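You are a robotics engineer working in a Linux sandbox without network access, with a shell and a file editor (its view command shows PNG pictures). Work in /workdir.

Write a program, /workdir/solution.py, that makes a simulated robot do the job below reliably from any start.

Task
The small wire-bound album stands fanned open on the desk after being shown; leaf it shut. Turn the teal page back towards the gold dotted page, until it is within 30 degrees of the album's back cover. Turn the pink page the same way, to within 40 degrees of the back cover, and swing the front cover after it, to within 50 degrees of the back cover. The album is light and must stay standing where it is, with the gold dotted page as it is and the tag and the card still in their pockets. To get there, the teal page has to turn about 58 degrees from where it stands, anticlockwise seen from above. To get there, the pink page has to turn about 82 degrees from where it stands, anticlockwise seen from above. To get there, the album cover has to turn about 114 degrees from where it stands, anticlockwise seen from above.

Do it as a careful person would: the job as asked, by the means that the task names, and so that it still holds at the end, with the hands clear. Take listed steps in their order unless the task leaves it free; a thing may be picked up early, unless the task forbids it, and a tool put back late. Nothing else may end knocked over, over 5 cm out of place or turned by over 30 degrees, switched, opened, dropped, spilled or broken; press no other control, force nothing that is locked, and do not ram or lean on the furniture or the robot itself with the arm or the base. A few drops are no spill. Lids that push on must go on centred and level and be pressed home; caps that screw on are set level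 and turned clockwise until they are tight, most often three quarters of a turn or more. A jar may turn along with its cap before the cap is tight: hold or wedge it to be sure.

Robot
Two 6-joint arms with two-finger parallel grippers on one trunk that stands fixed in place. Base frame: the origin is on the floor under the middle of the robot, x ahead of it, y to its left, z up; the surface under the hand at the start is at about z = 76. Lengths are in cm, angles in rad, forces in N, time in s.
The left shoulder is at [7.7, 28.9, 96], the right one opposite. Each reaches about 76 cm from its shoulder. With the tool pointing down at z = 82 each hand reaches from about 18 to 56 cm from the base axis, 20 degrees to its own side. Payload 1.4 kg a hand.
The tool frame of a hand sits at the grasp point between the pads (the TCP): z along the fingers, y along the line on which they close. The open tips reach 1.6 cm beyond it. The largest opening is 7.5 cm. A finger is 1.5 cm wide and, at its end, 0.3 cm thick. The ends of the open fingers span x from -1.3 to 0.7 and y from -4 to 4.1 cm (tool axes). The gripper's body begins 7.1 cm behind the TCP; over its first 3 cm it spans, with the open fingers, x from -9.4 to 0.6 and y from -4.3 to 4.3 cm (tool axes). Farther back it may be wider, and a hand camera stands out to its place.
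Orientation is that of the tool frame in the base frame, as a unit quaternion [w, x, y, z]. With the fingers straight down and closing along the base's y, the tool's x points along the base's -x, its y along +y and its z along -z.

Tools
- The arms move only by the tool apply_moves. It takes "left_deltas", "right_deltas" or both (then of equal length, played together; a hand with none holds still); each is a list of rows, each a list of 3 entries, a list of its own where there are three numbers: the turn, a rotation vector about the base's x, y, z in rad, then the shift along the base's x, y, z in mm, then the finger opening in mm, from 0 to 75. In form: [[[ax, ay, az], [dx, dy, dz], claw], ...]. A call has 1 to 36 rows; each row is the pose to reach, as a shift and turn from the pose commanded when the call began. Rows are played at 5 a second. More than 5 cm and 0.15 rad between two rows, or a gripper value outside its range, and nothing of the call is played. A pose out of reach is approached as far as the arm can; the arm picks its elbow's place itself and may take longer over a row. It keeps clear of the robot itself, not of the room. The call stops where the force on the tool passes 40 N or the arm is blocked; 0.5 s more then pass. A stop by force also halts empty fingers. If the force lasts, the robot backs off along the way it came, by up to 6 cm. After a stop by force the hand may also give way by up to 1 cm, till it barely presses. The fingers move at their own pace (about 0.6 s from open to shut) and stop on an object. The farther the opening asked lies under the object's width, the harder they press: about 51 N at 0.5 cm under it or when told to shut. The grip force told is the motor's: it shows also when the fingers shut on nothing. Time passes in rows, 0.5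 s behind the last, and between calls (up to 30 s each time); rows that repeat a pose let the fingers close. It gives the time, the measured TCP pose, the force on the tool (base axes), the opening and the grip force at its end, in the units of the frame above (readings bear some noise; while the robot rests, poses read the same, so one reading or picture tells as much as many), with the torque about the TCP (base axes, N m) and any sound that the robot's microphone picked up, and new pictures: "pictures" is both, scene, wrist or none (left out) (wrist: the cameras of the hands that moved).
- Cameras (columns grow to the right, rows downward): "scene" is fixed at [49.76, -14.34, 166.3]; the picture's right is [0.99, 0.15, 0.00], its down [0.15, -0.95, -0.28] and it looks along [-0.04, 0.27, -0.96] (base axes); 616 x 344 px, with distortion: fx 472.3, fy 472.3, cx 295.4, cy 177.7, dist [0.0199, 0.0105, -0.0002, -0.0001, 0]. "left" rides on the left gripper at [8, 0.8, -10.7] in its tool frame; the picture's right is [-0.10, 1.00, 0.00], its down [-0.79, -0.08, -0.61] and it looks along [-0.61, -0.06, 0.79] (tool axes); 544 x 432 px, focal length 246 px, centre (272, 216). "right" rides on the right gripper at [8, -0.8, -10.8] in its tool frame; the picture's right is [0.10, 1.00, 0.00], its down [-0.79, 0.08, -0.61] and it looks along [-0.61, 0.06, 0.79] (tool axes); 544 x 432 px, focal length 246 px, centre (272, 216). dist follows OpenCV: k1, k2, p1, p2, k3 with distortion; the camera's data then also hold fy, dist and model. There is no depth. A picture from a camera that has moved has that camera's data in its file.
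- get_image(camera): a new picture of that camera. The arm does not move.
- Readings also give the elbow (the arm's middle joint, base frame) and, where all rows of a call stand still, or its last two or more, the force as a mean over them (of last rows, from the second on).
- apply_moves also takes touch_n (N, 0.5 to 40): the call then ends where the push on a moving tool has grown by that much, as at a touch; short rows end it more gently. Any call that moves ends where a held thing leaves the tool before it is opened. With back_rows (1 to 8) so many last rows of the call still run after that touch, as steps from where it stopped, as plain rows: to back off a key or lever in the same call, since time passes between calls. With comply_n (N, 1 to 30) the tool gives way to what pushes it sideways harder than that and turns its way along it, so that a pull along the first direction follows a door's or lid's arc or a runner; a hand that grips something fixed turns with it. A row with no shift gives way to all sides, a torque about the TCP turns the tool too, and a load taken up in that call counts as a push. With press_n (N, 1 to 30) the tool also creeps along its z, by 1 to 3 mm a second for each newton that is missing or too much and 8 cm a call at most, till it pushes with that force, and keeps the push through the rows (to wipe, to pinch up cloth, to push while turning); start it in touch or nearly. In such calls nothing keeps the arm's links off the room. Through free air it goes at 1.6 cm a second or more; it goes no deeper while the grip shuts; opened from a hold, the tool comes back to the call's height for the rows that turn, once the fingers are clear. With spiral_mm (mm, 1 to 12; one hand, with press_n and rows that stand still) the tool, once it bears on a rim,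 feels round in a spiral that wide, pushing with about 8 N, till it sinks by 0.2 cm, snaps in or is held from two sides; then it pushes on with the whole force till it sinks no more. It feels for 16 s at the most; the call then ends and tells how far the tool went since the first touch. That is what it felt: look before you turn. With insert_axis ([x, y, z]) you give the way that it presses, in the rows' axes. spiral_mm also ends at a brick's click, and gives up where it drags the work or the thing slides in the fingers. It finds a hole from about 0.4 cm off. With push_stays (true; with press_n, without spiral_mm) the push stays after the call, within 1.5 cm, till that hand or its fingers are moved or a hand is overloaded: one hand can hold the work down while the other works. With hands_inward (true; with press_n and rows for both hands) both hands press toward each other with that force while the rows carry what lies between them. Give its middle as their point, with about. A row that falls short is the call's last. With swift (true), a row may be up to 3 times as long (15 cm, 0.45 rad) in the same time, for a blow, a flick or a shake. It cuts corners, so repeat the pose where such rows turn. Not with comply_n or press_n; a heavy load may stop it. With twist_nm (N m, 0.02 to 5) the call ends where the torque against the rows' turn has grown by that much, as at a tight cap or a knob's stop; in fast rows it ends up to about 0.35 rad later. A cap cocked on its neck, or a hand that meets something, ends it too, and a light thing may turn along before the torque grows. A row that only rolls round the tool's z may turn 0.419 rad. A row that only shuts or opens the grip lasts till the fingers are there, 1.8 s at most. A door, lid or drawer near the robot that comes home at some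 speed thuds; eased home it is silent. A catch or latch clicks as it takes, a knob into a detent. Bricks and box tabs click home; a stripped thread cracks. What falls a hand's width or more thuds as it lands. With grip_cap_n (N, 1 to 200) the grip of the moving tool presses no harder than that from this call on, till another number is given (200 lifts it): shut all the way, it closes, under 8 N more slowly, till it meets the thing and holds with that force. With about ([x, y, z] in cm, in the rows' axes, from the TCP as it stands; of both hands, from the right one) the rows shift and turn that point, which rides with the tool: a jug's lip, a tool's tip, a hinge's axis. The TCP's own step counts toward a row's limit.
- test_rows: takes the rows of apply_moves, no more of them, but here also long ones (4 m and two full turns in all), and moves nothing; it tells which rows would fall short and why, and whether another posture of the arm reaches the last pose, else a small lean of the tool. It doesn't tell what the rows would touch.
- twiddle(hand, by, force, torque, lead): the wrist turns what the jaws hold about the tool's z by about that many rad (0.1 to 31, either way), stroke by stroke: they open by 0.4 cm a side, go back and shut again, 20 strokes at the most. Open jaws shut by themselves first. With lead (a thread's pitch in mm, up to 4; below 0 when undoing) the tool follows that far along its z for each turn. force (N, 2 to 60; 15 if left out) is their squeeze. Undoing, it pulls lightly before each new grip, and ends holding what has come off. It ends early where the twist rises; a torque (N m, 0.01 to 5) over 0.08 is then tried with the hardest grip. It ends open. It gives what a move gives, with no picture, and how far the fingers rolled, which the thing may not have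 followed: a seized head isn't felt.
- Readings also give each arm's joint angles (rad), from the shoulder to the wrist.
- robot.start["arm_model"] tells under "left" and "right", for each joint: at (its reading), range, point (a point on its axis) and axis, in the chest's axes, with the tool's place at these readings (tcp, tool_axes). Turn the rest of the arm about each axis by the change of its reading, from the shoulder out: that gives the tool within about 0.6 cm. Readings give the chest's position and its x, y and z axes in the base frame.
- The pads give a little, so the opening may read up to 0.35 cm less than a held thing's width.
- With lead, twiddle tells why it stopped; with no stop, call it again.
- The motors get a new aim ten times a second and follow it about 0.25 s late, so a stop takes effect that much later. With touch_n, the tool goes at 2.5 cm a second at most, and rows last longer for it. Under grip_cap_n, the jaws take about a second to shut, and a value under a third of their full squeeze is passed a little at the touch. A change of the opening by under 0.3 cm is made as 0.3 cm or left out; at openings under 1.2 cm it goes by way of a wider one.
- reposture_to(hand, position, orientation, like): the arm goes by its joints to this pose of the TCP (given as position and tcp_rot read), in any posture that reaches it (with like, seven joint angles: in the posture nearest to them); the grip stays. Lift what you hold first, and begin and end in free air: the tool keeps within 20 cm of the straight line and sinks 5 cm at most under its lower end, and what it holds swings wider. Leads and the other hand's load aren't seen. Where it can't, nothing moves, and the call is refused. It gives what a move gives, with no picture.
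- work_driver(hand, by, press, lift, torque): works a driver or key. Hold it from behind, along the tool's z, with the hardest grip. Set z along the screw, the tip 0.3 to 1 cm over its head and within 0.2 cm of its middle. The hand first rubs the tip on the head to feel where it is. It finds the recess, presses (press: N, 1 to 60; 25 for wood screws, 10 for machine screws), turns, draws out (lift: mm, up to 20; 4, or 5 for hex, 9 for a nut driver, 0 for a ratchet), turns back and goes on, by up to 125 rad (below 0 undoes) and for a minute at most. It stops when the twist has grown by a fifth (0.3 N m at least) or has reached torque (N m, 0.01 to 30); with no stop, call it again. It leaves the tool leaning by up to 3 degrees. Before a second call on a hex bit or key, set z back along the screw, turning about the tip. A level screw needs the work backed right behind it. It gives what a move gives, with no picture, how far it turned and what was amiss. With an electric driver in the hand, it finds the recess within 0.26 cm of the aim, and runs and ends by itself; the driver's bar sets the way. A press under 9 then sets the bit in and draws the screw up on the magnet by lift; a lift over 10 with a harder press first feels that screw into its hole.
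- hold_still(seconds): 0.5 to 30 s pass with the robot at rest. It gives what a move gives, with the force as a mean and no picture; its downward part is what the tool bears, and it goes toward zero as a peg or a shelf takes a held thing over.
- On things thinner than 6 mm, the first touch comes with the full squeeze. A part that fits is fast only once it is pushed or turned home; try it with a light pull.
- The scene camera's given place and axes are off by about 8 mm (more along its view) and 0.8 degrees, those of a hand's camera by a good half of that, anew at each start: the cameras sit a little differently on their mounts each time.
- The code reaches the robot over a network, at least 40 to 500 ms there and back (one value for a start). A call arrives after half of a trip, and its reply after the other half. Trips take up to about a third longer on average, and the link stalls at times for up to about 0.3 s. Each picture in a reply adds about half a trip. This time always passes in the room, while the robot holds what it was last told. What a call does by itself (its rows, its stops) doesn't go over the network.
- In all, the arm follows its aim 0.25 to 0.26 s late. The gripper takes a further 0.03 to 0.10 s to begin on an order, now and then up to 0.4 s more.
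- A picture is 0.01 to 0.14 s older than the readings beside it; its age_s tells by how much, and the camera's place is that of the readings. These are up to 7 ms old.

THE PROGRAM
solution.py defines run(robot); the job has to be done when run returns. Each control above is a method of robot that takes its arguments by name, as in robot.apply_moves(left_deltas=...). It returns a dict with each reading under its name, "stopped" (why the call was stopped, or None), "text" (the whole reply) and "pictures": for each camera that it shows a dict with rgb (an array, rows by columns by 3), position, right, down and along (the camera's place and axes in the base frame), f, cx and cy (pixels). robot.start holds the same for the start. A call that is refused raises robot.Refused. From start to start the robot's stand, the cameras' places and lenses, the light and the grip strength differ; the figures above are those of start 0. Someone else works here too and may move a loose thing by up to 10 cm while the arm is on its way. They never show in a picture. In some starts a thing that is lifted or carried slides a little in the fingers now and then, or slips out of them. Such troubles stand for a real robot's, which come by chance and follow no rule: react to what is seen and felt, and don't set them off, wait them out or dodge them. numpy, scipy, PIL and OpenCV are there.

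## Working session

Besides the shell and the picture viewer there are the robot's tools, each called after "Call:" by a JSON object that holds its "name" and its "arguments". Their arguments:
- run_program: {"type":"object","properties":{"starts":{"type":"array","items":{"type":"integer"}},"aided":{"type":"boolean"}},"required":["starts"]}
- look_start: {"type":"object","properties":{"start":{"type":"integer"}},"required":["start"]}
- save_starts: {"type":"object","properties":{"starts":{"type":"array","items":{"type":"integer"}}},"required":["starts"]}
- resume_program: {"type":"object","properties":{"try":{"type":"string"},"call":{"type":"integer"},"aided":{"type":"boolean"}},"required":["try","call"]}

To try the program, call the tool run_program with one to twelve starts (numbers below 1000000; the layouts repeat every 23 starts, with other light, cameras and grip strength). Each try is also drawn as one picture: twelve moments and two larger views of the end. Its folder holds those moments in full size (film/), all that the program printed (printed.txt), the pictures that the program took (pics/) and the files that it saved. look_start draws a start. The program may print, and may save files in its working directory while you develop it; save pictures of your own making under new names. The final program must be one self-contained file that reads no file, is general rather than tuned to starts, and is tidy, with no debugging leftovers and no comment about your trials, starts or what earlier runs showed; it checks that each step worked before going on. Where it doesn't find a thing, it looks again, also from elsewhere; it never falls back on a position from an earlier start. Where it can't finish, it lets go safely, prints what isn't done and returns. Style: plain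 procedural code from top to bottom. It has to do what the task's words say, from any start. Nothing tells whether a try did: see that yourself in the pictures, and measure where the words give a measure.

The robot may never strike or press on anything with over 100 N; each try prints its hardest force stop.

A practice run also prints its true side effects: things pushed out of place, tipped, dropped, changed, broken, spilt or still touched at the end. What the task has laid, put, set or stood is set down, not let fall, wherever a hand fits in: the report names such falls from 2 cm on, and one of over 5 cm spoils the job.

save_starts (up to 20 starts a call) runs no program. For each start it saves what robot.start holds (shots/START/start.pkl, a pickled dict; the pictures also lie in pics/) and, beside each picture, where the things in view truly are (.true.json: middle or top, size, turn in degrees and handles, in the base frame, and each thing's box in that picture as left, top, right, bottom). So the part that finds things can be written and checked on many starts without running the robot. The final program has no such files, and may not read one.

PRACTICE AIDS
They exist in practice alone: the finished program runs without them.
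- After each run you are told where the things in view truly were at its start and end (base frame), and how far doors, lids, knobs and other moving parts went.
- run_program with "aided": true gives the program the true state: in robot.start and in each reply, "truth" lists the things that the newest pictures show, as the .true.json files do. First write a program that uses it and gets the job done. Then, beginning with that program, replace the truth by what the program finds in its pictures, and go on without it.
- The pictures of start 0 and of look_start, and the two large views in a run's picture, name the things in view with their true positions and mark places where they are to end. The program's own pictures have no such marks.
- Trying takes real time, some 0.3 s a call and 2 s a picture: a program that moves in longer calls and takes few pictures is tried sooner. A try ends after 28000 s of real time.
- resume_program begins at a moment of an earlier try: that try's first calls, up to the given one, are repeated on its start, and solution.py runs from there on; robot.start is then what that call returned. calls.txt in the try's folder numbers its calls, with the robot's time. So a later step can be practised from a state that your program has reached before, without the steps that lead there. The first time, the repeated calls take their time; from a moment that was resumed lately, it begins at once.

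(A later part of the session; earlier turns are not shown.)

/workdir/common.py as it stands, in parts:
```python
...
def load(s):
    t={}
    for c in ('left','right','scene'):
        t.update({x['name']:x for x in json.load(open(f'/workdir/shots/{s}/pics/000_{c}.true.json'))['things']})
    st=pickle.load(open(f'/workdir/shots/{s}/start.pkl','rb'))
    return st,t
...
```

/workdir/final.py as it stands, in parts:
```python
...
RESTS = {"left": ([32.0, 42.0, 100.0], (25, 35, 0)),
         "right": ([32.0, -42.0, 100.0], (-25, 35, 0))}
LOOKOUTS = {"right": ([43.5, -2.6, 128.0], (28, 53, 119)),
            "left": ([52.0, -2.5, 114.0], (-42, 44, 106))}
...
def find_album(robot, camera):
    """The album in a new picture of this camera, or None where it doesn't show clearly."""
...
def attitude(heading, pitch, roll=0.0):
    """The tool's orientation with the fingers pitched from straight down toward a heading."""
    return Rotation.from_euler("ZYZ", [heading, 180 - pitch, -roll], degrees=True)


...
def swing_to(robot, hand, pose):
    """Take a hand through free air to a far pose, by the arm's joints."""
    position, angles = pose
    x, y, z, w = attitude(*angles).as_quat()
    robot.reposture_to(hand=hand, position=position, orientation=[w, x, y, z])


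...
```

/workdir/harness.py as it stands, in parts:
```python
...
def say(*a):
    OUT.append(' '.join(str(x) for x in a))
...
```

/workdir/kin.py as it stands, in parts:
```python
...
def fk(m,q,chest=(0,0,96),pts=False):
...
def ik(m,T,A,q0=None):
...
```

Call:
{"name": "resume_program", "arguments": {"try": "017_start999983", "call": 97, "aided": true}}

```text
start 999983: the program ran to its end; ended at 213 s after 7 calls; force stops 0; side effects: lamp shade was changed; picture: runs/018_start999983/film.png
truly, at the start (base frame, cm): teal page middle [54.4, -2.2, 82.3], turned to 70.0 degrees (shut 0.0, open 182.0); pink page middle [53.7, 3.0, 82.0], turned to 100.0 degrees (shut 0.0, open 186.0); album cover middle [55.2, 9.8, 82.2], turned to 139.3 degrees (shut 0.0, open 194.0); journal card middle [51.7, -3.7, 84.8], turned -150.0 degrees; dotted tag middle [56.6, 3.2, 84.0], turned -180.0 degrees; gold dotted page middle [64.5, -6.6, 82.6], turned to 3.2 degrees (shut 0.0, open 178.0); scrapbook album middle [64.5, -6.2, 82.2], turned -90.0 degrees
truly, at the end (base frame, cm): teal page middle [62.5, -7.5, 82.3], turned to 17.0 degrees (shut 0.0, open 182.0); pink page middle [60.8, -6.3, 82.0], turned to 26.6 degrees (shut 0.0, open 186.0); album cover middle [58.2, -6.3, 82.2], turned to 37.6 degrees (shut 0.0, open 194.0); blank chipboard tag middle [48.8, -49.0, 76.4], turned -87.0 degrees; metal table lamp middle [65.0, 33.4, 108.1], turned -90.0 degrees; blank chipboard tag middle [49.2, -58.5, 76.4], turned -92.0 degrees; craft mat middle [53.0, -58.5, 76.1], turned -90.0 degrees; lamp button middle [62.6, 29.3, 78.9], slid to -0.0 (shut 0.0, open 0.4); blank chipboard tag middle [49.6, -68.0, 76.4], turned -85.0 degrees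; lid middle [69.6, -44.0, 85.6], turned -112.0 degrees; lid middle [69.0, -53.2, 85.6], turned -59.0 degrees; lid middle [71.2, -48.6, 85.6], turned -80.0 degrees; white paint bottle middle [69.6, -44.0, 81.0], turned -112.0 degrees; pink paint bottle middle [69.0, -53.2, 81.0], turned -59.0 degrees; teal paint bottle middle [71.2, -48.6, 81.0], turned -80.0 degrees
truly, parts that move: teal page turns from 0 (shut) to 182 (open) degrees: 70 at the start, 16.1 to 70 on the way, 17 at the end; pink page turns from 0 (shut) to 186 (open) degrees: 100 at the start, 26 to 101.8 on the way, 26.6 at the end; album cover turns from 0 (shut) to 194 (open) degrees: 139.3 at the start, 37.6 to 140.7 on the way, 37.6 at the end; gold dotted page turns from 0 (shut) to 178 (open) degrees: 3.2 at the start, 3.2 to 3.9 on the way, 3.9 at the end; lamp button slides from 0 (shut) to 4 (open) mm: -0 at the start, -0 to -0 on the way, -0 at the end; purple drawer slides from 0 (shut) to 240 (open) mm: 0 at the start, 0 to 0 on the way, 0 at the end; white drawer slides from 0 (shut) to 240 (open) mm: 0 at the start, 0 to 0 on the way, 0 at the end; tickets drawer slides from 0 (shut) to 240 (open) mm: 0 at the start, 0 to 0 on the way, 0 at the end
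right teal page [62.5, -7.5, 82.3] None None [63.8, 2.3, 82.2] 17.0
right pink page [60.8, -6.3, 82.0] None None [63.8, 2.3, 82.2] 26.6
left teal page [62.5, -7.5, 82.3] None None [63.8, 2.3, 82.2] 17.0
left pink page [60.8, -6.3, 82.0] None None [63.8, 2.3, 82.2] 26.6
left dotted tag [61.5, -3.5, 84.0] -109.0 0 None None
left journal card [61.9, -10.3, 84.8] -99.0 0 None None
left scrapbook album [65.1, -6.9, 82.2] -92.0 0 None None
```

```bash
cd /workdir && cp final_v3.py solution.py && cmp solution.py final.py && grep -c "truth" solution.py; tail -12 solution.py
```

```text
0

def run(robot):
    try:
        undone = shut_album(robot)
    except robot.Refused as refusal:
        undone = [f"the album isn't shut: a move was refused ({refusal})"]
        for hand in RESTS:
            try:
                withdraw(robot, hand)
            except robot.Refused:
                undone.append(f"the {hand} hand isn't back at its rest")
    print("Not done: " + "; ".join(undone) if undone else "The album is shut.")
```

View /workdir/runs/017_start999983/film.png

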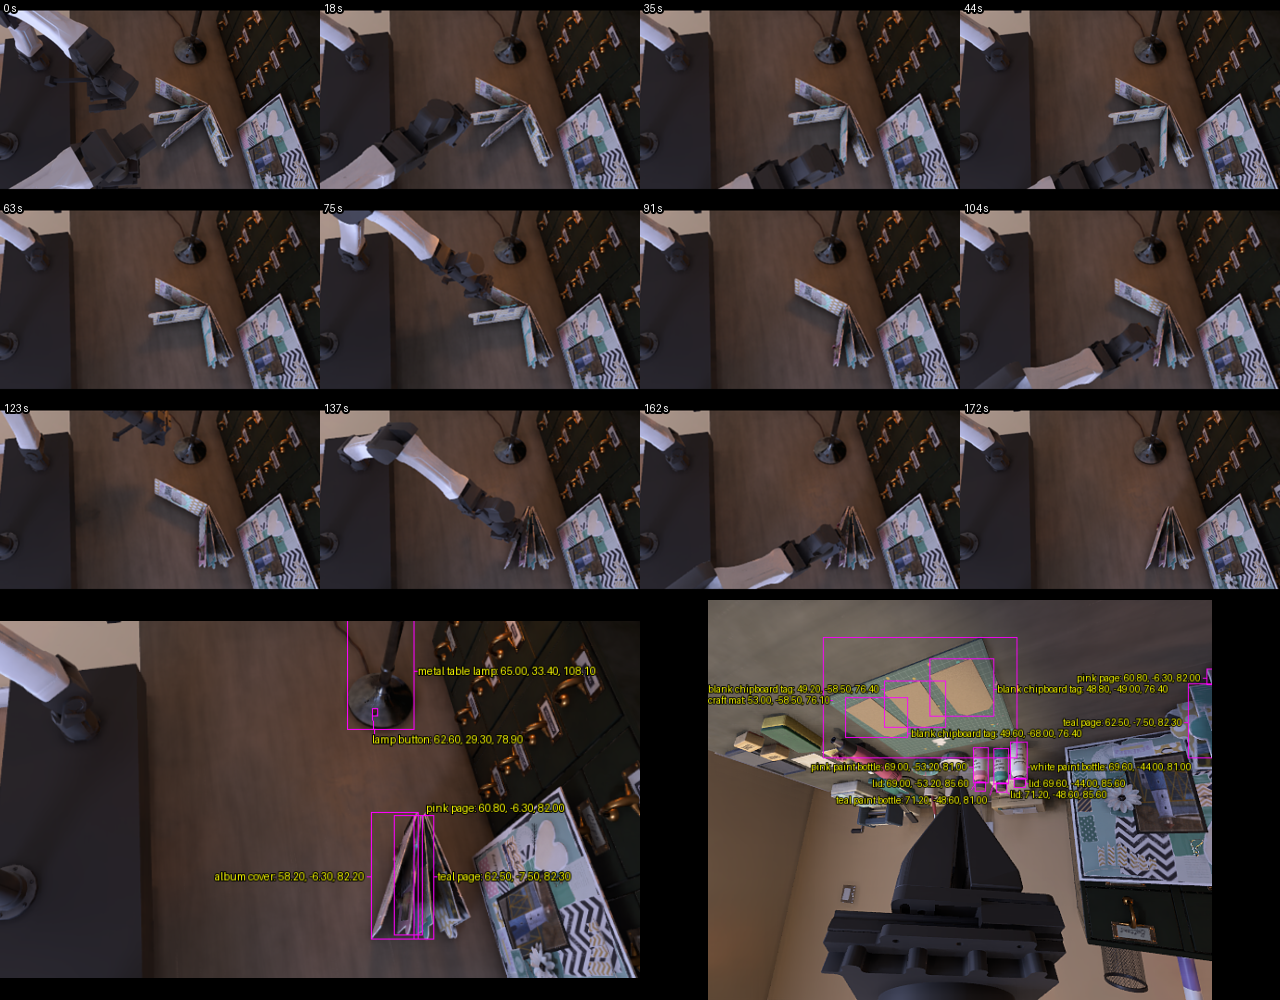

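View /workdir/runs/018_start999983/film.png

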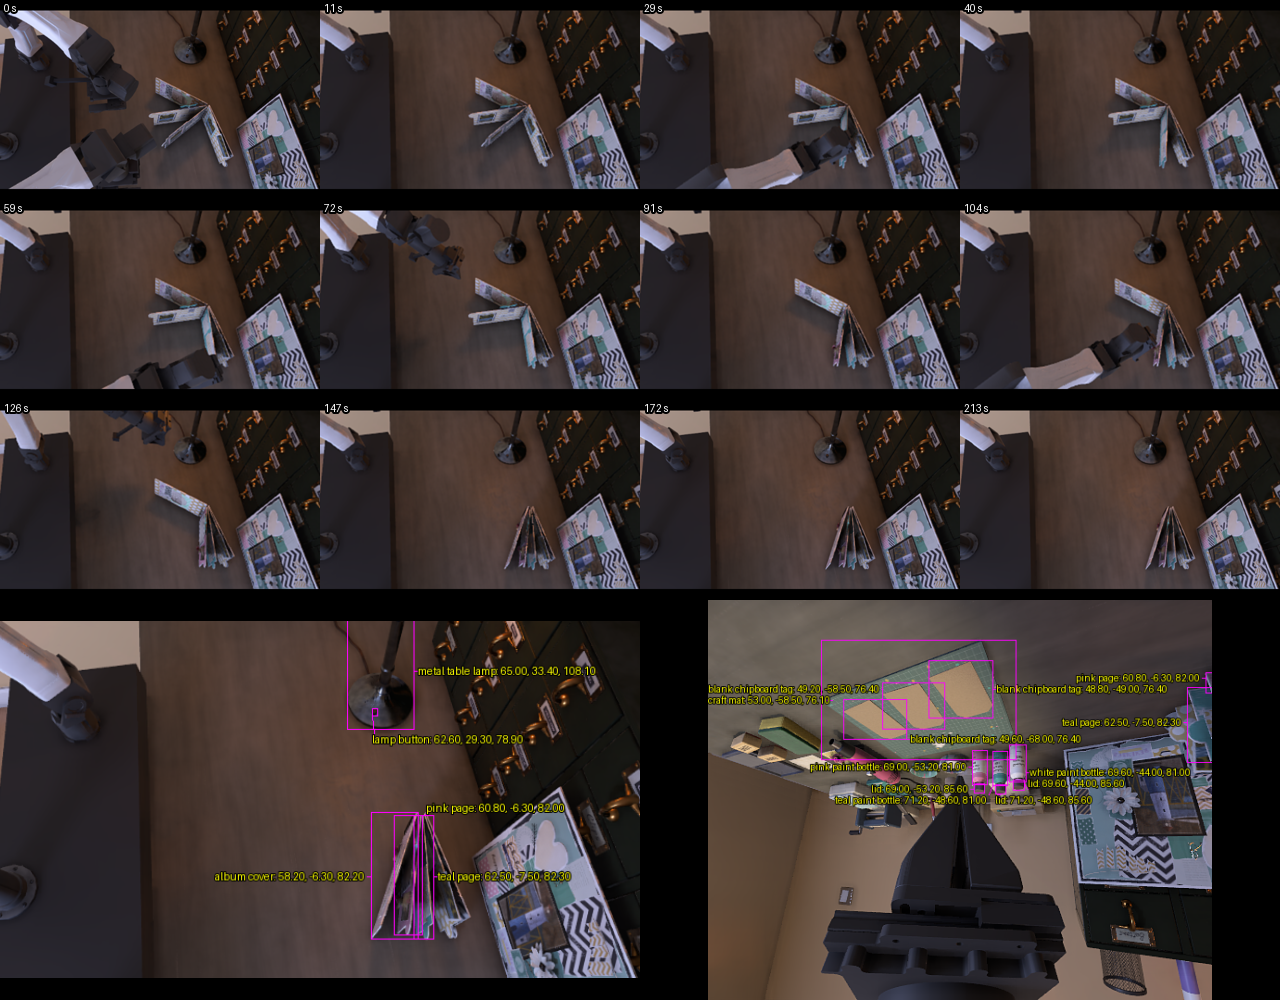

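```bash
cd /workdir && tail -9 runs/018_start999983/calls.txt; cat kin.py; python3 - <<'EOF'
from common import *
for s in range(23):
    st,t=load(s)
    if 'lamp shade' in t: print(s,t['lamp shade'],t.get('metal table lamp')); break
EOF
```

```text
96 171.8 s apply_moves
97 172.2 s get_image
98 203.2 s hold_still
99 205.3 s reposture_to
100 205.7 s get_image
101 208.0 s reposture_to
102 210.1 s reposture_to
103 210.4 s get_image
104 212.7 s reposture_to
import numpy as np
from scipy.spatial.transform import Rotation as Rot
from scipy.optimize import least_squares
def fk(m,q,chest=(0,0,96),pts=False):
    R=np.eye(3);t=np.zeros(3);P=[]
    for i in range(7):
        a=np.array(m['axis'][i],float);p=np.array(m['point'][i],float)
        P.append(R@p+t+chest)
        if not a.any(): continue
        Ri=Rot.from_rotvec(a/np.linalg.norm(a)*(q[i]-m['at'][i])).as_matrix()
        t=R@(p-Ri@p)+t;R=R@Ri
    T=R@np.array(m['tcp'])+t+chest;A=R@np.array(m['tool_axes']).T
    return (T,A,np.array(P)) if pts else (T,A)
def tool(head,pitch,roll=0):
    # heading (deg) toward which the fingers lean, pitch from the vertical
    R0=np.diag([-1.,1,-1])
    return Rot.from_euler('ZYZ',[head,-pitch,roll],degrees=True).as_matrix()@R0
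def ik(m,T,A,q0=None):
    idx=[0,1,3,4,5,6];rg=np.array(m['range'])[idx]
    q0=np.array(m['at'] if q0 is None else q0,float)
    def f(x):
        q=q0.copy();q[idx]=x;t,a=fk(m,q)
        return np.r_[t-T,20*Rot.from_matrix(a@A.T).as_rotvec()]
    r=least_squares(f,np.clip(q0[idx],rg[:,0]+1e-3,rg[:,1]-1e-3),bounds=(rg[:,0],rg[:,1]))
    q=q0.copy();q[idx]=r.x
    return q,np.linalg.norm(r.fun)
```

```bash
cd /workdir && python3 - <<'EOF'
from kin import *; import final, pickle
M=pickle.load(open('shots/1/start.pkl','rb'))['arm_model']
def q(hand,pose,q0=None): return ik(M[hand],np.array(pose[0]),final.attitude(*pose[1]).as_matrix(),q0)
for hand,pose in (('left',final.LOOKOUTS['left']),('right',final.LOOKOUTS['right']),('right',([52.0,-3.5,114.0],(61,48,-109)))):
    a,_=q(hand,final.RESTS[hand]); b,e=q(hand,pose,a)
    for lamp in ((65,33.4),(65,28.4)):
        best=[]
        for s in np.linspace(0,1,40):
            T,A,P=fk(M[hand],a+s*(b-a),pts=True)
            pts=[T+A@v for v in ([0,0,1.6],[10,0,-10.7],[0,4.3,-9],[0,-4.3,-9],[-9.4,0,-9])]+list(P[3:])
            for p in pts:
                r=np.hypot(p[0]-lamp[0],p[1]-lamp[1])-15; best.append((round(float(np.hypot(max(r,0),max(117.5-p[2],0))),1),round(float(s),2),p.round(0).tolist()))
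        print(hand,pose[0],round(e,2),lamp,'least gap to shade',min(best))
EOF
cat final.py - > solution.py <<'EOF'


def run(robot):
    for pose in (LOOKOUTS["right"], ([52.0, -3.5, 114.0], (61, 48, -109))):
        swing_to(robot, "right", pose)
        print(find_album(robot, "right"))
        swing_to(robot, "right", RESTS["right"])
EOF
```

```text
left [52.0, -2.5, 114.0] 0.0 (65, 33.4) least gap to shade (0.1, 0.59, [51.0, 28.0, 121.0])
left [52.0, -2.5, 114.0] 0.0 (65, 28.4) least gap to shade (0.0, 0.56, [50.0, 29.0, 121.0])
right [43.5, -2.6, 128.0] 0.0 (65, 33.4) least gap to shade (25.8, 1.0, [45.0, -2.0, 127.0])
right [43.5, -2.6, 128.0] 0.0 (65, 28.4) least gap to shade (21.6, 1.0, [45.0, -2.0, 127.0])
right [52.0, -3.5, 114.0] 0.0 (65, 33.4) least gap to shade (23.4, 1.0, [53.0, -2.0, 113.0])
right [52.0, -3.5, 114.0] 0.0 (65, 28.4) least gap to shade (18.8, 1.0, [53.0, -2.0, 113.0])
```

Call:
{"name": "resume_program", "arguments": {"try": "017_start999983", "call": 97}}

```text
start 999983: the program ran to its end; ended at 184 s after 6 calls; force stops 0; side effects: none; picture: runs/019_start999983/film.png
truly, at the start (base frame, cm): teal page middle [54.4, -2.2, 82.3], turned to 70.0 degrees (shut 0.0, open 182.0); pink page middle [53.7, 3.0, 82.0], turned to 100.0 degrees (shut 0.0, open 186.0); album cover middle [55.2, 9.8, 82.2], turned to 139.3 degrees (shut 0.0, open 194.0); journal card middle [51.7, -3.7, 84.8], turned -150.0 degrees; dotted tag middle [56.6, 3.2, 84.0], turned -180.0 degrees; gold dotted page middle [64.5, -6.6, 82.6], turned to 3.2 degrees (shut 0.0, open 178.0); scrapbook album middle [64.5, -6.2, 82.2], turned -90.0 degrees
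truly, at the end (base frame, cm): teal page middle [62.5, -7.5, 82.3], turned to 17.0 degrees (shut 0.0, open 182.0); pink page middle [60.8, -6.3, 82.0], turned to 26.6 degrees (shut 0.0, open 186.0); album cover middle [58.2, -6.3, 82.2], turned to 37.6 degrees (shut 0.0, open 194.0); blank chipboard tag middle [48.8, -49.0, 76.4], turned -87.0 degrees; blank chipboard tag middle [49.2, -58.5, 76.4], turned -92.0 degrees; metal table lamp middle [65.0, 33.4, 108.1], turned -90.0 degrees; craft mat middle [53.0, -58.5, 76.1], turned -90.0 degrees; lamp button middle [62.6, 29.3, 78.9], slid to -0.0 (shut 0.0, open 0.4); blank chipboard tag middle [49.6, -68.0, 76.4], turned -85.0 degrees; lid middle [69.6, -44.0, 85.6], turned -112.0 degrees; lid middle [69.0, -53.2, 85.6], turned -59.0 degrees; lid middle [71.2, -48.6, 85.6], turned -80.0 degrees; white paint bottle middle [69.6, -44.0, 81.0], turned -112.0 degrees; pink paint bottle middle [69.0, -53.2, 81.0], turned -59.0 degrees; teal paint bottle middle [71.2, -48.6, 81.0], turned -80.0 degrees; lamp shade middle [65.0, 33.4, 128.9], turned to 0.0 degrees (shut 0.0, open 360.0)
truly, parts that move: teal page turns from 0 (shut) to 182 (open) degrees: 70 at the start, 17 to 70 on the way, 17 at the end; pink page turns from 0 (shut) to 186 (open) degrees: 100 at the start, 26.6 to 100 on the way, 26.6 at the end; album cover turns from 0 (shut) to 194 (open) degrees: 139.3 at the start, 37.6 to 139.3 on the way, 37.6 at the end; gold dotted page turns from 0 (shut) to 178 (open) degrees: 3.2 at the start, 3.2 to 3.9 on the way, 3.9 at the end; lamp button slides from 0 (shut) to 4 (open) mm: -0 at the start, -0 to -0 on the way, -0 at the end; lamp shade turns from 0 (shut) to 360 (open) degrees: 0 at the start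, 0 to 0 on the way, 0 at the end; gold drawer slides from 0 (shut) to 240 (open) mm: 0 at the start, 0 to 0 on the way, 0 at the end; teal drawer slides from 0 (shut) to 240 (open) mm: 0 at the start, 0 to 0 on the way, 0 at the end
{'camera': 'right', 'spine': array([64.8,  2.7]), 'bearings': array([ -78.5,  -82.5,  -96. , -106. , -117. ]), 'openings': array([ 0. ,  4. , 17.5, 27.5, 38.5])}
{'camera': 'right', 'spine': array([64.2,  2.7]), 'bearings': array([ -79. ,  -82.5,  -96. , -106. , -117. ]), 'openings': array([ 0. ,  3.5, 17. , 27. , 38. ])}
```

```bash
cd /workdir && cp final.py solution.py
```

```text
(no output)
```

```bash
cd /workdir && cat final.py && echo ------- && cat harness.py && echo ------- && cat cfg.py
```

```text
"""Leaf a standing, wire-bound album shut.

The album is found by the bright top edges of its leaves, which fan out from the spine.
Each leaf in turn is nudged round the spine with the tips of the shut fingers: nothing is
gripped, so the light album is not dragged along. After every stroke the hand withdraws
and the leaves are measured again.

Lengths are in cm and angles in degrees. A bearing is a direction on the desk,
anticlockwise from the base's x; a leaf's opening is its angle from the back cover.
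"""
import cv2
import numpy as np
from scipy.spatial.transform import Rotation

# The leaves in the order of the binding, and what the job asks of them.
BACK, GOLD, TEAL, PINK, COVER = range(5)
NAMES = {TEAL: "teal page", PINK: "pink page", COVER: "front cover"}
LIMITS = {TEAL: 30.0, PINK: 40.0, COVER: 50.0}
GOALS = {TEAL: 14.0, PINK: 22.0, COVER: 31.0}
GOAL_TOLERANCE = 4.0
LEAF_SPACING = 7.0

# The album's shape: how high it stands, how far each leaf lies beside the spine's axis
# (anticlockwise) and the stretch of its top edge that tag, ribbon and neighbours leave bare.
DESK_Z = 76.0
TOP_Z = DESK_Z + 12.45
LEAF_OFFSETS = (0.95, 0.65, 0.45, 0.2, -0.55)
LEAF_EDGES = ((0.5, 18.0), (8.0, 18.0), (1.5, 18.0), (8.0, 19.0), (0.5, 19.5))

# The search: the square within the arms' reach where the spine may stand, the least angle
# at which two edges are told apart, and the most by which the gold page stands off the back.
SEARCH_MIDDLE = np.array([58.0, 0.0])
SEARCH_HALF = 22.0
VIEW_HALF = SEARCH_HALF + 25.0
VIEW_STEP = 0.1
MIN_GAP = 3.0
GOLD_GAP = 12.0
MIN_FAN_SCORE = 0.58
MIN_LEAF_SCORE = 0.33

# A stroke's stations (the fingertip's distance from the spine and its height), the gap that
# the finger needs between two leaves and how far behind a leaf it goes in.
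HOVER = (23.0, TOP_Z + 8.5)
ENTRY = (22.0, TOP_Z - 0.5)
PUSH = (14.0, TOP_Z - 4.0)
FINGER_GAP = 15.0
STANDOFF = 20.0

# Camera and arm don't quite agree, so a leaf is seen to lead or trail the fingertip. A stroke
# stops short: by a fixed margin without a lead, by a share of the way since one was measured.
FIRST_STROKE_MARGIN = 14.0
LEAD_DRIFT = 0.2
LEAD_RANGE = 30.0
MAX_LEAD = 18.0
MAX_SWEEP = 145.0
MAX_STROKES = 8

# The arms. Poses are a TCP position with the hand's heading, pitch and roll.
FINGERTIP = 1.6
MAX_WRIST_YAW = 40.0
SHOULDERS = {"left": np.array([6.0, 30.0]), "right": np.array([6.0, -30.0])}
RESTS = {"left": ([32.0, 42.0, 100.0], (25, 35, 0)),
         "right": ([32.0, -42.0, 100.0], (-25, 35, 0))}
LOOKOUTS = {"right": ([43.5, -2.6, 128.0], (28, 53, 119)),
            "left": ([52.0, -2.5, 114.0], (-42, 44, 106))}


# ---------------------------------------------------------------- finding the album

def unit(bearing):
    """The horizontal unit vector of a bearing."""
    return np.array([np.cos(np.radians(bearing)), np.sin(np.radians(bearing))])


def top_view(picture):
    """The picture's log brightness in red, mapped onto the plane of the album's top edges."""
    ticks = np.arange(-VIEW_HALF, VIEW_HALF, VIEW_STEP)
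    x, y = np.meshgrid(SEARCH_MIDDLE[0] + ticks, SEARCH_MIDDLE[1] + ticks)
    rays = np.dstack([x, y, np.full_like(x, TOP_Z)]) - picture["position"]
    depth = np.maximum(rays @ picture["along"], 1.0)
    u, v = rays @ picture["right"] / depth, rays @ picture["down"] / depth
    k1, k2 = picture.get("dist", (0.0, 0.0))[:2]
    radius2 = np.minimum(u * u + v * v, 2.0)
    focal = picture["f"] * (1 + k1 * radius2 + k2 * radius2 ** 2)
    columns, rows = picture["cx"] + focal * u, picture["cy"] + focal * v
    red = cv2.GaussianBlur(picture["rgb"][..., 0].astype(np.float32), (0, 0), 0.5)
    return cv2.remap(np.log(red + 15), columns.astype(np.float32), rows.astype(np.float32),
                     cv2.INTER_LINEAR, borderValue=np.nan)


def edge_scores(view, eye, spines, bearings):
    """How well each leaf's top edge shows (-1 to 1), by leaf, bearing and place of the spine.

    An edge is brighter than what lies to both sides of it. The side toward the camera
    counts less, because the leaf's own face is seen there.
    """
    row_step, column_step, flank, full_contrast = 0.5, 0.1, 4, 0.3
    scores = np.empty((len(LEAF_OFFSETS), len(bearings), len(spines)), np.float32)
    for index, bearing in enumerate(bearings):
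        along, across = unit(bearing), unit(bearing + 90)
        s, t = spines @ along, spines @ across
        s0, t0 = s.min(), t.min() - 2.0
        size = int((t.max() + 2.0 - t0) / column_step), int((s.max() + 21.0 - s0) / row_step)
        corner = s0 * along + t0 * across - (SEARCH_MIDDLE - VIEW_HALF)
        warp = np.column_stack([across * column_step, along * row_step, corner]) / VIEW_STEP
        strip = cv2.warpAffine(view, warp, size, borderValue=np.nan,
                               flags=cv2.INTER_LINEAR | cv2.WARP_INVERSE_MAP)
        rise = np.nan_to_num(np.clip((strip - np.roll(strip, flank, 1)) / full_contrast, -1, 1))
        fall = -np.roll(rise, -flank, 1)
        before_eye = t0 + column_step * np.arange(size[0]) < eye @ across
        edge = np.where(before_eye, 2 * rise + fall, rise + 2 * fall) / 3
        for leaf, (offset, (first, last)) in enumerate(zip(LEAF_OFFSETS, LEAF_EDGES)):
            lines = cv2.blur(edge, (1, round((last - first) / row_step) + 1), anchor=(0, 0))
            rows = ((s + first - s0) / row_step).astype(np.float32)[None]
            columns = ((t + offset - t0) / column_step).astype(np.float32)[None]
            scores[leaf, index] = cv2.remap(lines, columns, rows, cv2.INTER_LINEAR)[0]
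    return scores


def best_fan(view, eye, middle, half, step, turn_step):
    """The spine within a square and the bearings, in binding order, that show best."""
    ticks = np.arange(-half, half + step / 2, step)
    spines = middle + np.dstack(np.meshgrid(ticks, ticks)).reshape(-1, 2)
    bearings = np.arange(-20.0, -280.0, -turn_step)
    totals = edge_scores(view, eye, spines, bearings)
    gap, span = round(MIN_GAP / turn_step), round((GOLD_GAP - MIN_GAP) / turn_step)
    for leaf in (GOLD, TEAL, PINK, COVER):
        if leaf == GOLD:
            before = cv2.dilate(totals[BACK], np.ones((span + 1, 1), np.uint8), anchor=(0, span))
        else:
            before = np.maximum.accumulate(totals[leaf - 1], axis=0)
        totals[leaf, :gap] = -np.inf
        totals[leaf, gap:] += before[:-gap]
    index, spine = np.unravel_index(totals[COVER].argmax(), totals[COVER].shape)
    chosen = [index]
    for leaf in (PINK, TEAL, GOLD, BACK):
        high = chosen[0] - gap
        low = max(high - span, 0) if leaf == BACK else 0
        chosen.insert(0, low + totals[leaf, low:high + 1, spine].argmax())
    scores = np.diff(totals[np.arange(len(chosen)), chosen, spine], prepend=0.0)
    return spines[spine], bearings[chosen], scores


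def find_album(robot, camera):
    """The album in a new picture of this camera, or None where it doesn't show clearly."""
    picture = robot.get_image(camera=camera)["pictures"][camera]
    view, eye = top_view(picture), np.asarray(picture["position"])[:2]
    spine, _, _ = best_fan(view, eye, SEARCH_MIDDLE, SEARCH_HALF, 0.4, 1.0)
    spine, bearings, scores = best_fan(view, eye, spine, 1.5, 0.1, 0.5)
    faint, clear = sorted((TEAL, PINK), key=lambda page: scores[page])
    if scores[faint] < MIN_LEAF_SCORE and bearings[BACK] - bearings[clear] < LIMITS[TEAL]:
        # Two turned pages that lie against each other show as one edge.
        bearings[faint], scores[faint] = bearings[clear], MIN_LEAF_SCORE
    if scores.mean() < MIN_FAN_SCORE or np.delete(scores, GOLD).min() < MIN_LEAF_SCORE:
        return None
    return {"camera": camera, "spine": spine, "bearings": bearings,
            "openings": bearings[BACK] - bearings}


def locate_album(robot):
    """Find the album from overhead, or failing that with a hand's camera held above it."""
    for _ in range(2):
        album = find_album(robot, "scene") or find_album(robot, "scene")
        for hand, lookout in LOOKOUTS.items():
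            if album is None:
                swing_to(robot, hand, lookout)
                album = find_album(robot, hand)
                swing_to(robot, hand, RESTS[hand])
        if album is not None:
            return album
    return None


def same_place(album, other):
    """Whether two sightings have the spine and the back cover alike, as far as cameras agree."""
    if other is None:
        return False
    shift, turn = (1.5, 5.0) if album["camera"] == other["camera"] else (4.5, 12.0)
    return (np.linalg.norm(album["spine"] - other["spine"]) <= shift
            and abs(album["bearings"][BACK] - other["bearings"][BACK]) <= turn)


# ---------------------------------------------------------------- moving the hands

def attitude(heading, pitch, roll=0.0):
    """The tool's orientation with the fingers pitched from straight down toward a heading."""
    return Rotation.from_euler("ZYZ", [heading, 180 - pitch, -roll], degrees=True)


def read_pose(reading, hand):
    """A hand's measured position and orientation."""
    w, x, y, z = reading[hand + "_tcp_rot"]
    return np.array(reading[hand + "_position"]), Rotation.from_quat([x, y, z, w])


def make_rows(start, poses, step, turn_step):
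    """Rows, with the fingers shut, that lead from a start pose through the poses."""
    rows = []
    for (from_position, from_turn), (position, turn) in zip([start] + poses, poses):
        shift, swing = position - from_position, (turn * from_turn.inv()).as_rotvec()
        count = int(max(np.linalg.norm(shift) / step, np.linalg.norm(swing) / turn_step)) + 1
        for part in np.arange(1, count + 1) / count:
            row_turn = Rotation.from_rotvec(part * swing) * from_turn * start[1].inv()
            row_shift = 10 * (from_position + part * shift - start[0])
            rows.append([row_turn.as_rotvec().tolist(), row_shift.tolist(), 0])
    return rows


def move(robot, hand, poses, step=4.0):
    """Move a hand through poses; return its fingertip's place, or None if it didn't arrive."""
    start = read_pose(robot.hold_still(seconds=0.5), hand)
    reading = robot.apply_moves(**{hand + "_deltas": make_rows(start, poses, step, 0.13)})
    position, turn = read_pose(reading, hand)
    if reading["stopped"] or np.linalg.norm(position - poses[-1][0]) > 3.5:
        return None
    return position + turn.apply([0, 0, FINGERTIP])


def swing_to(robot, hand, pose):
    """Take a hand through free air to a far pose, by the arm's joints."""
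    position, angles = pose
    x, y, z, w = attitude(*angles).as_quat()
    robot.reposture_to(hand=hand, position=position, orientation=[w, x, y, z])


def withdraw(robot, hand):
    """Draw a hand up and back out of the album to its rest; tell whether it got there."""
    rest, angles = RESTS[hand]
    for _ in range(3):
        position, turn = read_pose(robot.hold_still(seconds=0.5), hand)
        poses = [(np.array(rest), attitude(*angles))]
        if position[2] < HOVER[1] - 3.0:
            drawn_back = position - turn.apply([0, 0, 4.0])
            poses.insert(0, (np.append(drawn_back[:2], HOVER[1]), turn))
        if move(robot, hand, poses) is not None:
            return True
    return False


# ---------------------------------------------------------------- turning the leaves

def tip_place(album, leaf, bearing, radius):
    """Where the fingertip meets a leaf's front face when the leaf stands at a bearing."""
    beside = LEAF_OFFSETS[leaf] - 0.5
    return album["spine"] + radius * unit(bearing) + beside * unit(bearing + 90)


def wrist_yaw(album, leaf, hand, bearing, radius):
    """The arm's own heading toward a place on a leaf's arc, and the yaw wanted on top of it.

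    The fingers should point a little into the push, so that their tip touches first, but
    not so much that the hand behind them swings into the next leaf.
    """
    dx, dy = tip_place(album, leaf, bearing, radius) - SHOULDERS[hand]
    heading = np.degrees(np.arctan2(dy, dx))
    inward = bearing + 180
    room = bearing - album["bearings"][leaf + 1] - 10 if leaf != COVER else np.inf
    slant = min(max(inward - heading, 20.0), room, 110.0)
    return heading, inward - slant - heading


def finger_pose(album, leaf, hand, bearing, station, max_yaw=MAX_WRIST_YAW):
    """The pose with the fingertip at a bearing and at a station's radius and height."""
    radius, height = station
    tip = tip_place(album, leaf, bearing, radius)
    heading, yaw = wrist_yaw(album, leaf, hand, bearing, radius)
    pitch = np.interp(np.linalg.norm(tip - SHOULDERS[hand]), [58.0, 72.0], [50.0, 64.0])
    turn = attitude(heading + np.clip(yaw, -max_yaw, max_yaw), pitch)
    return np.append(tip, height) - turn.apply([0, 0, FINGERTIP]), turn


def plan_stroke(robot, album, leaf, goal, leads, push):
    """Choose a hand and the poses of one stroke toward an opening; None if neither reaches.

    leads holds, by hand, the bearing at which it last left a leaf and how far that leaf
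    was then seen ahead of its fingertip.
    """
    now, target = album["bearings"][leaf], album["bearings"][BACK] - goal
    first = now - STANDOFF
    if leaf != COVER:
        first = max(first, (now + album["bearings"][leaf + 1]) / 2)

    def effort(hand):
        yaw = wrist_yaw(album, leaf, hand, first, push[0])[1]
        return abs(yaw) + np.linalg.norm(tip_place(album, leaf, target, push[0]) - SHOULDERS[hand])

    reading = robot.hold_still(seconds=0.5)
    for hand in sorted(SHOULDERS, key=effort):
        seen_at, lead = leads.get(hand, (np.inf, 0.0))
        way = abs(target - seen_at)
        short = lead + LEAD_DRIFT * way if way <= LEAD_RANGE else FIRST_STROKE_MARGIN
        last = np.clip(target - short, first + 4.0, first + MAX_SWEEP)
        for share in (1.0, 0.8, 0.6):
            end = first + share * (last - first)
            arc = np.linspace(first, end, int((end - first) / 5) + 2)
            stroke = {
                "hand": hand,
                "hover": [finger_pose(album, leaf, hand, first, HOVER, max_yaw=0.0)],
                "enter": [finger_pose(album, leaf, hand, first, place) for place in (ENTRY, push)],
                "sweep": [finger_pose(album, leaf, hand, bearing, push) for bearing in arc[1:]],
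                "leave": [finger_pose(album, leaf, hand, max(end - 12.0, first), place)
                          for place in (push, HOVER)]}
            poses = stroke["hover"] + stroke["enter"] + stroke["sweep"] + stroke["leave"]
            rows = make_rows(read_pose(reading, hand), poses, np.inf, np.inf)
            if "every row is in reach" in robot.test_rows(**{hand + "_deltas": rows})["text"]:
                return stroke
    return None


def play_stroke(robot, album, stroke, confirm):
    """Play a stroke; return where the fingertip stopped pushing, or None if it broke off.

    With confirm, the album must still be seen in its place when the hand has come near.
    """
    hand = stroke["hand"]
    if move(robot, hand, stroke["hover"]) is None:
        return None
    if confirm and not same_place(album, find_album(robot, "scene")):
        return None
    if move(robot, hand, stroke["enter"], step=2.0) is None:
        return None
    tip = move(robot, hand, stroke["sweep"], step=2.0)
    move(robot, hand, stroke["leave"], step=2.0)
    return tip


def measure_lead(album, leaf, tip, radius):
    """By what angle a leaf is seen ahead of where the fingertip was read to have left it."""
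    bearing = album["bearings"][leaf]
    ahead = (tip_place(album, leaf, bearing, radius) - tip[:2]) @ unit(bearing + 90)
    return np.degrees(ahead / radius)


def turn_leaf(robot, album, leaf, leads):
    """Turn one leaf to its goal; return the last sighting and what went wrong, or None."""
    goal = max(GOALS[leaf], album["openings"][leaf - 1] + LEAF_SPACING)
    goal = min(goal, LIMITS[leaf] - 2 * GOAL_TOLERANCE)
    push, confirm, slides = PUSH, True, 0
    for _ in range(MAX_STROKES):
        if album["openings"][leaf] <= goal + GOAL_TOLERANCE:
            break
        if leaf != COVER and np.diff(album["openings"])[leaf] < FINGER_GAP:
            return album, "no finger fits behind it"
        stroke = plan_stroke(robot, album, leaf, goal, leads, push)
        if stroke is None:
            return album, "it is out of reach"
        tip = play_stroke(robot, album, stroke, confirm and album["camera"] == "scene")
        if not withdraw(robot, stroke["hand"]):
            return album, f"the {stroke['hand']} hand is blocked"

        before, album = album, locate_album(robot)
        if album is None:
            return before, "the album is no longer seen"
        stayed = same_place(before, album)
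        # Broken off though the album stayed: the arm may hide it, so the next stroke won't look.
        confirm = tip is not None or not stayed
        if not stayed or album["camera"] != before["camera"]:
            leads.clear()
        elif tip is not None:
            lead = measure_lead(album, leaf, tip, push[0])
            if abs(lead) <= MAX_LEAD:
                leads[stroke["hand"]] = album["bearings"][leaf], lead
            elif lead < 0:
                # The finger passed the leaf's end: the next stroke reaches farther in.
                push = (max(push[0] - 2.0, PUSH[0] - 4.0), push[1])
        if tip is not None and not stayed:
            slides += 1
            if slides > 1:
                return album, "the album slides when it is pushed"
    if album["openings"][leaf] > LIMITS[leaf] - GOAL_TOLERANCE:
        return album, "it doesn't follow the finger"
    return album, None


def shut_album(robot):
    """Do the job; return the list of what isn't done."""
    if not all([withdraw(robot, hand) for hand in RESTS]):
        return ["a hand is blocked, so no leaf is turned"]
    first = album = locate_album(robot)
    if album is None:
        return ["the album isn't found, so no leaf is turned"]
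    undone, leads = [], {}
    for leaf in NAMES:
        album, trouble = turn_leaf(robot, album, leaf, leads)
        if trouble:
            undone.append(f"stopped at the {NAMES[leaf]}: {trouble}")
            break
    for leaf, name in NAMES.items():
        opening = album["openings"][leaf]
        print(f"{name}: last seen {opening:.0f} degrees from the back cover")
        if opening > LIMITS[leaf]:
            undone.append(f"the {name} isn't within {LIMITS[leaf]:.0f} degrees")
    if abs(album["openings"][GOLD] - first["openings"][GOLD]) > 5.0:
        undone.append("the gold dotted page has turned")
    turned = abs(album["bearings"][BACK] - first["bearings"][BACK])
    if np.linalg.norm(album["spine"] - first["spine"]) > 4.5 or turned > 15.0:
        undone.append("the album doesn't stand where it was first seen")
    return undone


def run(robot):
    try:
        undone = shut_album(robot)
    except robot.Refused as refusal:
        undone = [f"the album isn't shut: a move was refused ({refusal})"]
        for hand in RESTS:
            try:
                withdraw(robot, hand)
            except robot.Refused:
                undone.append(f"the {hand} hand isn't back at its rest")
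    print("Not done: " + "; ".join(undone) if undone else "The album is shut.")
-------


# ======== practice harness ========
import pickle
np.set_printoptions(precision=1, suppress=True, linewidth=200)
_run, _find, _best, _plan, _move, _locate = run, find_album, best_fan, plan_stroke, move, locate_album
LOG = []
OUT = []
LAST = {}
def say(*a):
    OUT.append(' '.join(str(x) for x in a))
def best_fan(*a):
    LAST['fan'] = _best(*a); return LAST['fan']
class Spy:
    def __init__(s, r): s.r = r; s.Refused = r.Refused; s.start = r.start
    def __getattr__(s, n): return getattr(s.r, n)
    def get_image(s, camera):
        r = s.r.get_image(camera=camera); LAST['reply'] = r
        LOG.append(dict(r, kind=LAST.get('kind', 'x')))
        if camera == 'scene' and BLIND:
            p = dict(r['pictures']['scene']); p['rgb'] = p['rgb'] * 0 + 60; r = dict(r, pictures={'scene': p})
        return r
    def test_rows(s, **k):
        r = s.r.test_rows(**k)
        if 'every row' not in r['text']: say('  test:', r['text'][:200])
        return r
def truth(r):
    t = {x['name']: x for x in r.get('truth') or []}
    return [t[k]['now'] if k in t else None for k in ('gold dotted page', 'teal page', 'pink page', 'album cover')], t.get('teal page', {}).get('pivot')
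def find_album(robot, camera):
    a = _find(robot, camera); s, b, sc = LAST['fan']
    say('  see', camera, a is not None, s, 'back', b[0], b[0] - b[1:], (100 * sc).astype(int), 'true', *truth(LAST['reply'])); return a
def plan_stroke(robot, album, leaf, goal, leads, push):
    s = _plan(robot, album, leaf, goal, leads, push)
    say('plan', NAMES[leaf], 'goal', goal, s and s['hand'], {k: np.round(v, 1) for k, v in leads.items()}, push[0]); return s
def move(robot, hand, poses, step=4.0):
    t = _move(robot, hand, poses, step)
    if t is None: say('  MOVE FAILED', hand, poses[-1][0])
    return t
def locate_album(robot):
    LAST['kind'] = 'park'; a = _locate(robot)
    LAST['n'] = LAST.get('n', 0) + 1
    if EXTRA_LOOKS and LAST['n'] in (1, 2, 4, 6):
        for hand, name, pose in EXTRA_LOOKS:
            LAST['kind'] = name
            try:
                swing_to(robot, hand, pose); find_album(robot, hand); swing_to(robot, hand, RESTS[hand])
            except robot.Refused as e: say('refused', name, e)
    LAST['kind'] = 'hover'
    return a
def run(robot):
    try: _run(Spy(robot))
    finally:
        open('trace.txt', 'w').write('\n'.join(OUT) + '\n')
        if robot.start.get('truth'): pickle.dump((LOG, robot.start['arm_model']), open('log.pkl', 'wb'))
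-------
BLIND = False
EXTRA_LOOKS = []
```

```bash
cd /workdir && python3 - <<'E'
s=open('final.py').read()
old='''LOOKOUTS = {"right": ([43.5, -2.6, 128.0], (28, 53, 119)),
            "left": ([52.0, -2.5, 114.0], (-42, 44, 106))}
'''
new='''
# Places from which the right hand's camera looks down on the album. That arm stays clear of
# the lamp on its way there.
LOOKOUTS = (([43.5, -2.6, 128.0], (28, 53, 119)), ([52.0, -3.5, 114.0], (61, 48, -109)))
'''
assert old in s
s=s.replace(old,new)
old='''    """Find the album from overhead, or failing that with a hand's camera held above it."""
    for _ in range(2):
        album = find_album(robot, "scene") or find_album(robot, "scene")
        for hand, lookout in LOOKOUTS.items():
            if album is None:
                swing_to(robot, hand, lookout)
                album = find_album(robot, hand)
                swing_to(robot, hand, RESTS[hand])
'''
new='''    """Find the album from overhead, or failing that with the right hand's camera above it."""
    for _ in range(2):
        album = find_album(robot, "scene") or find_album(robot, "scene")
        for lookout in LOOKOUTS:
            if album is None:
                swing_to(robot, "right", lookout)
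                album = find_album(robot, "right")
                swing_to(robot, "right", RESTS["right"])
'''
assert old in s
s=s.replace(old,new)
open('final.py','w').write(s)
E
cp final.py final_v4.py; diff final_v3.py final_v4.py
# practice-only check: blank the scene camera AND the first lookout, so the second lookout has to carry the job
cat > cfg.py <<'E'
BLIND = True
EXTRA_LOOKS = []
_find2 = find_album
_cnt = [0]
def find_album(robot, camera):
    a = _find2(robot, camera)
    if camera == 'right':
        _cnt[0] += 1
        if _cnt[0] % 2 == 1:
            say('  (first lookout discarded)'); return None
    return a
E
cat final.py harness.py cfg.py > solution.py; python3 -c "import ast;ast.parse(open('solution.py').read())"
```

```text
64,65c64,67
< LOOKOUTS = {"right": ([43.5, -2.6, 128.0], (28, 53, 119)),
<             "left": ([52.0, -2.5, 114.0], (-42, 44, 106))}
---
> 
> # Places from which the right hand's camera looks down on the album. That arm stays clear of
> # the lamp on its way there.
> LOOKOUTS = (([43.5, -2.6, 128.0], (28, 53, 119)), ([52.0, -3.5, 114.0], (61, 48, -109)))
161c163
<     """Find the album from overhead, or failing that with a hand's camera held above it."""
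---
>     """Find the album from overhead, or failing that with the right hand's camera above it."""
164c166
<         for hand, lookout in LOOKOUTS.items():
---
>         for lookout in LOOKOUTS:
166,168c168,170
<                 swing_to(robot, hand, lookout)
<                 album = find_album(robot, hand)
<                 swing_to(robot, hand, RESTS[hand])
---
>                 swing_to(robot, "right", lookout)
>                 album = find_album(robot, "right")
>                 swing_to(robot, "right", RESTS["right"])
```

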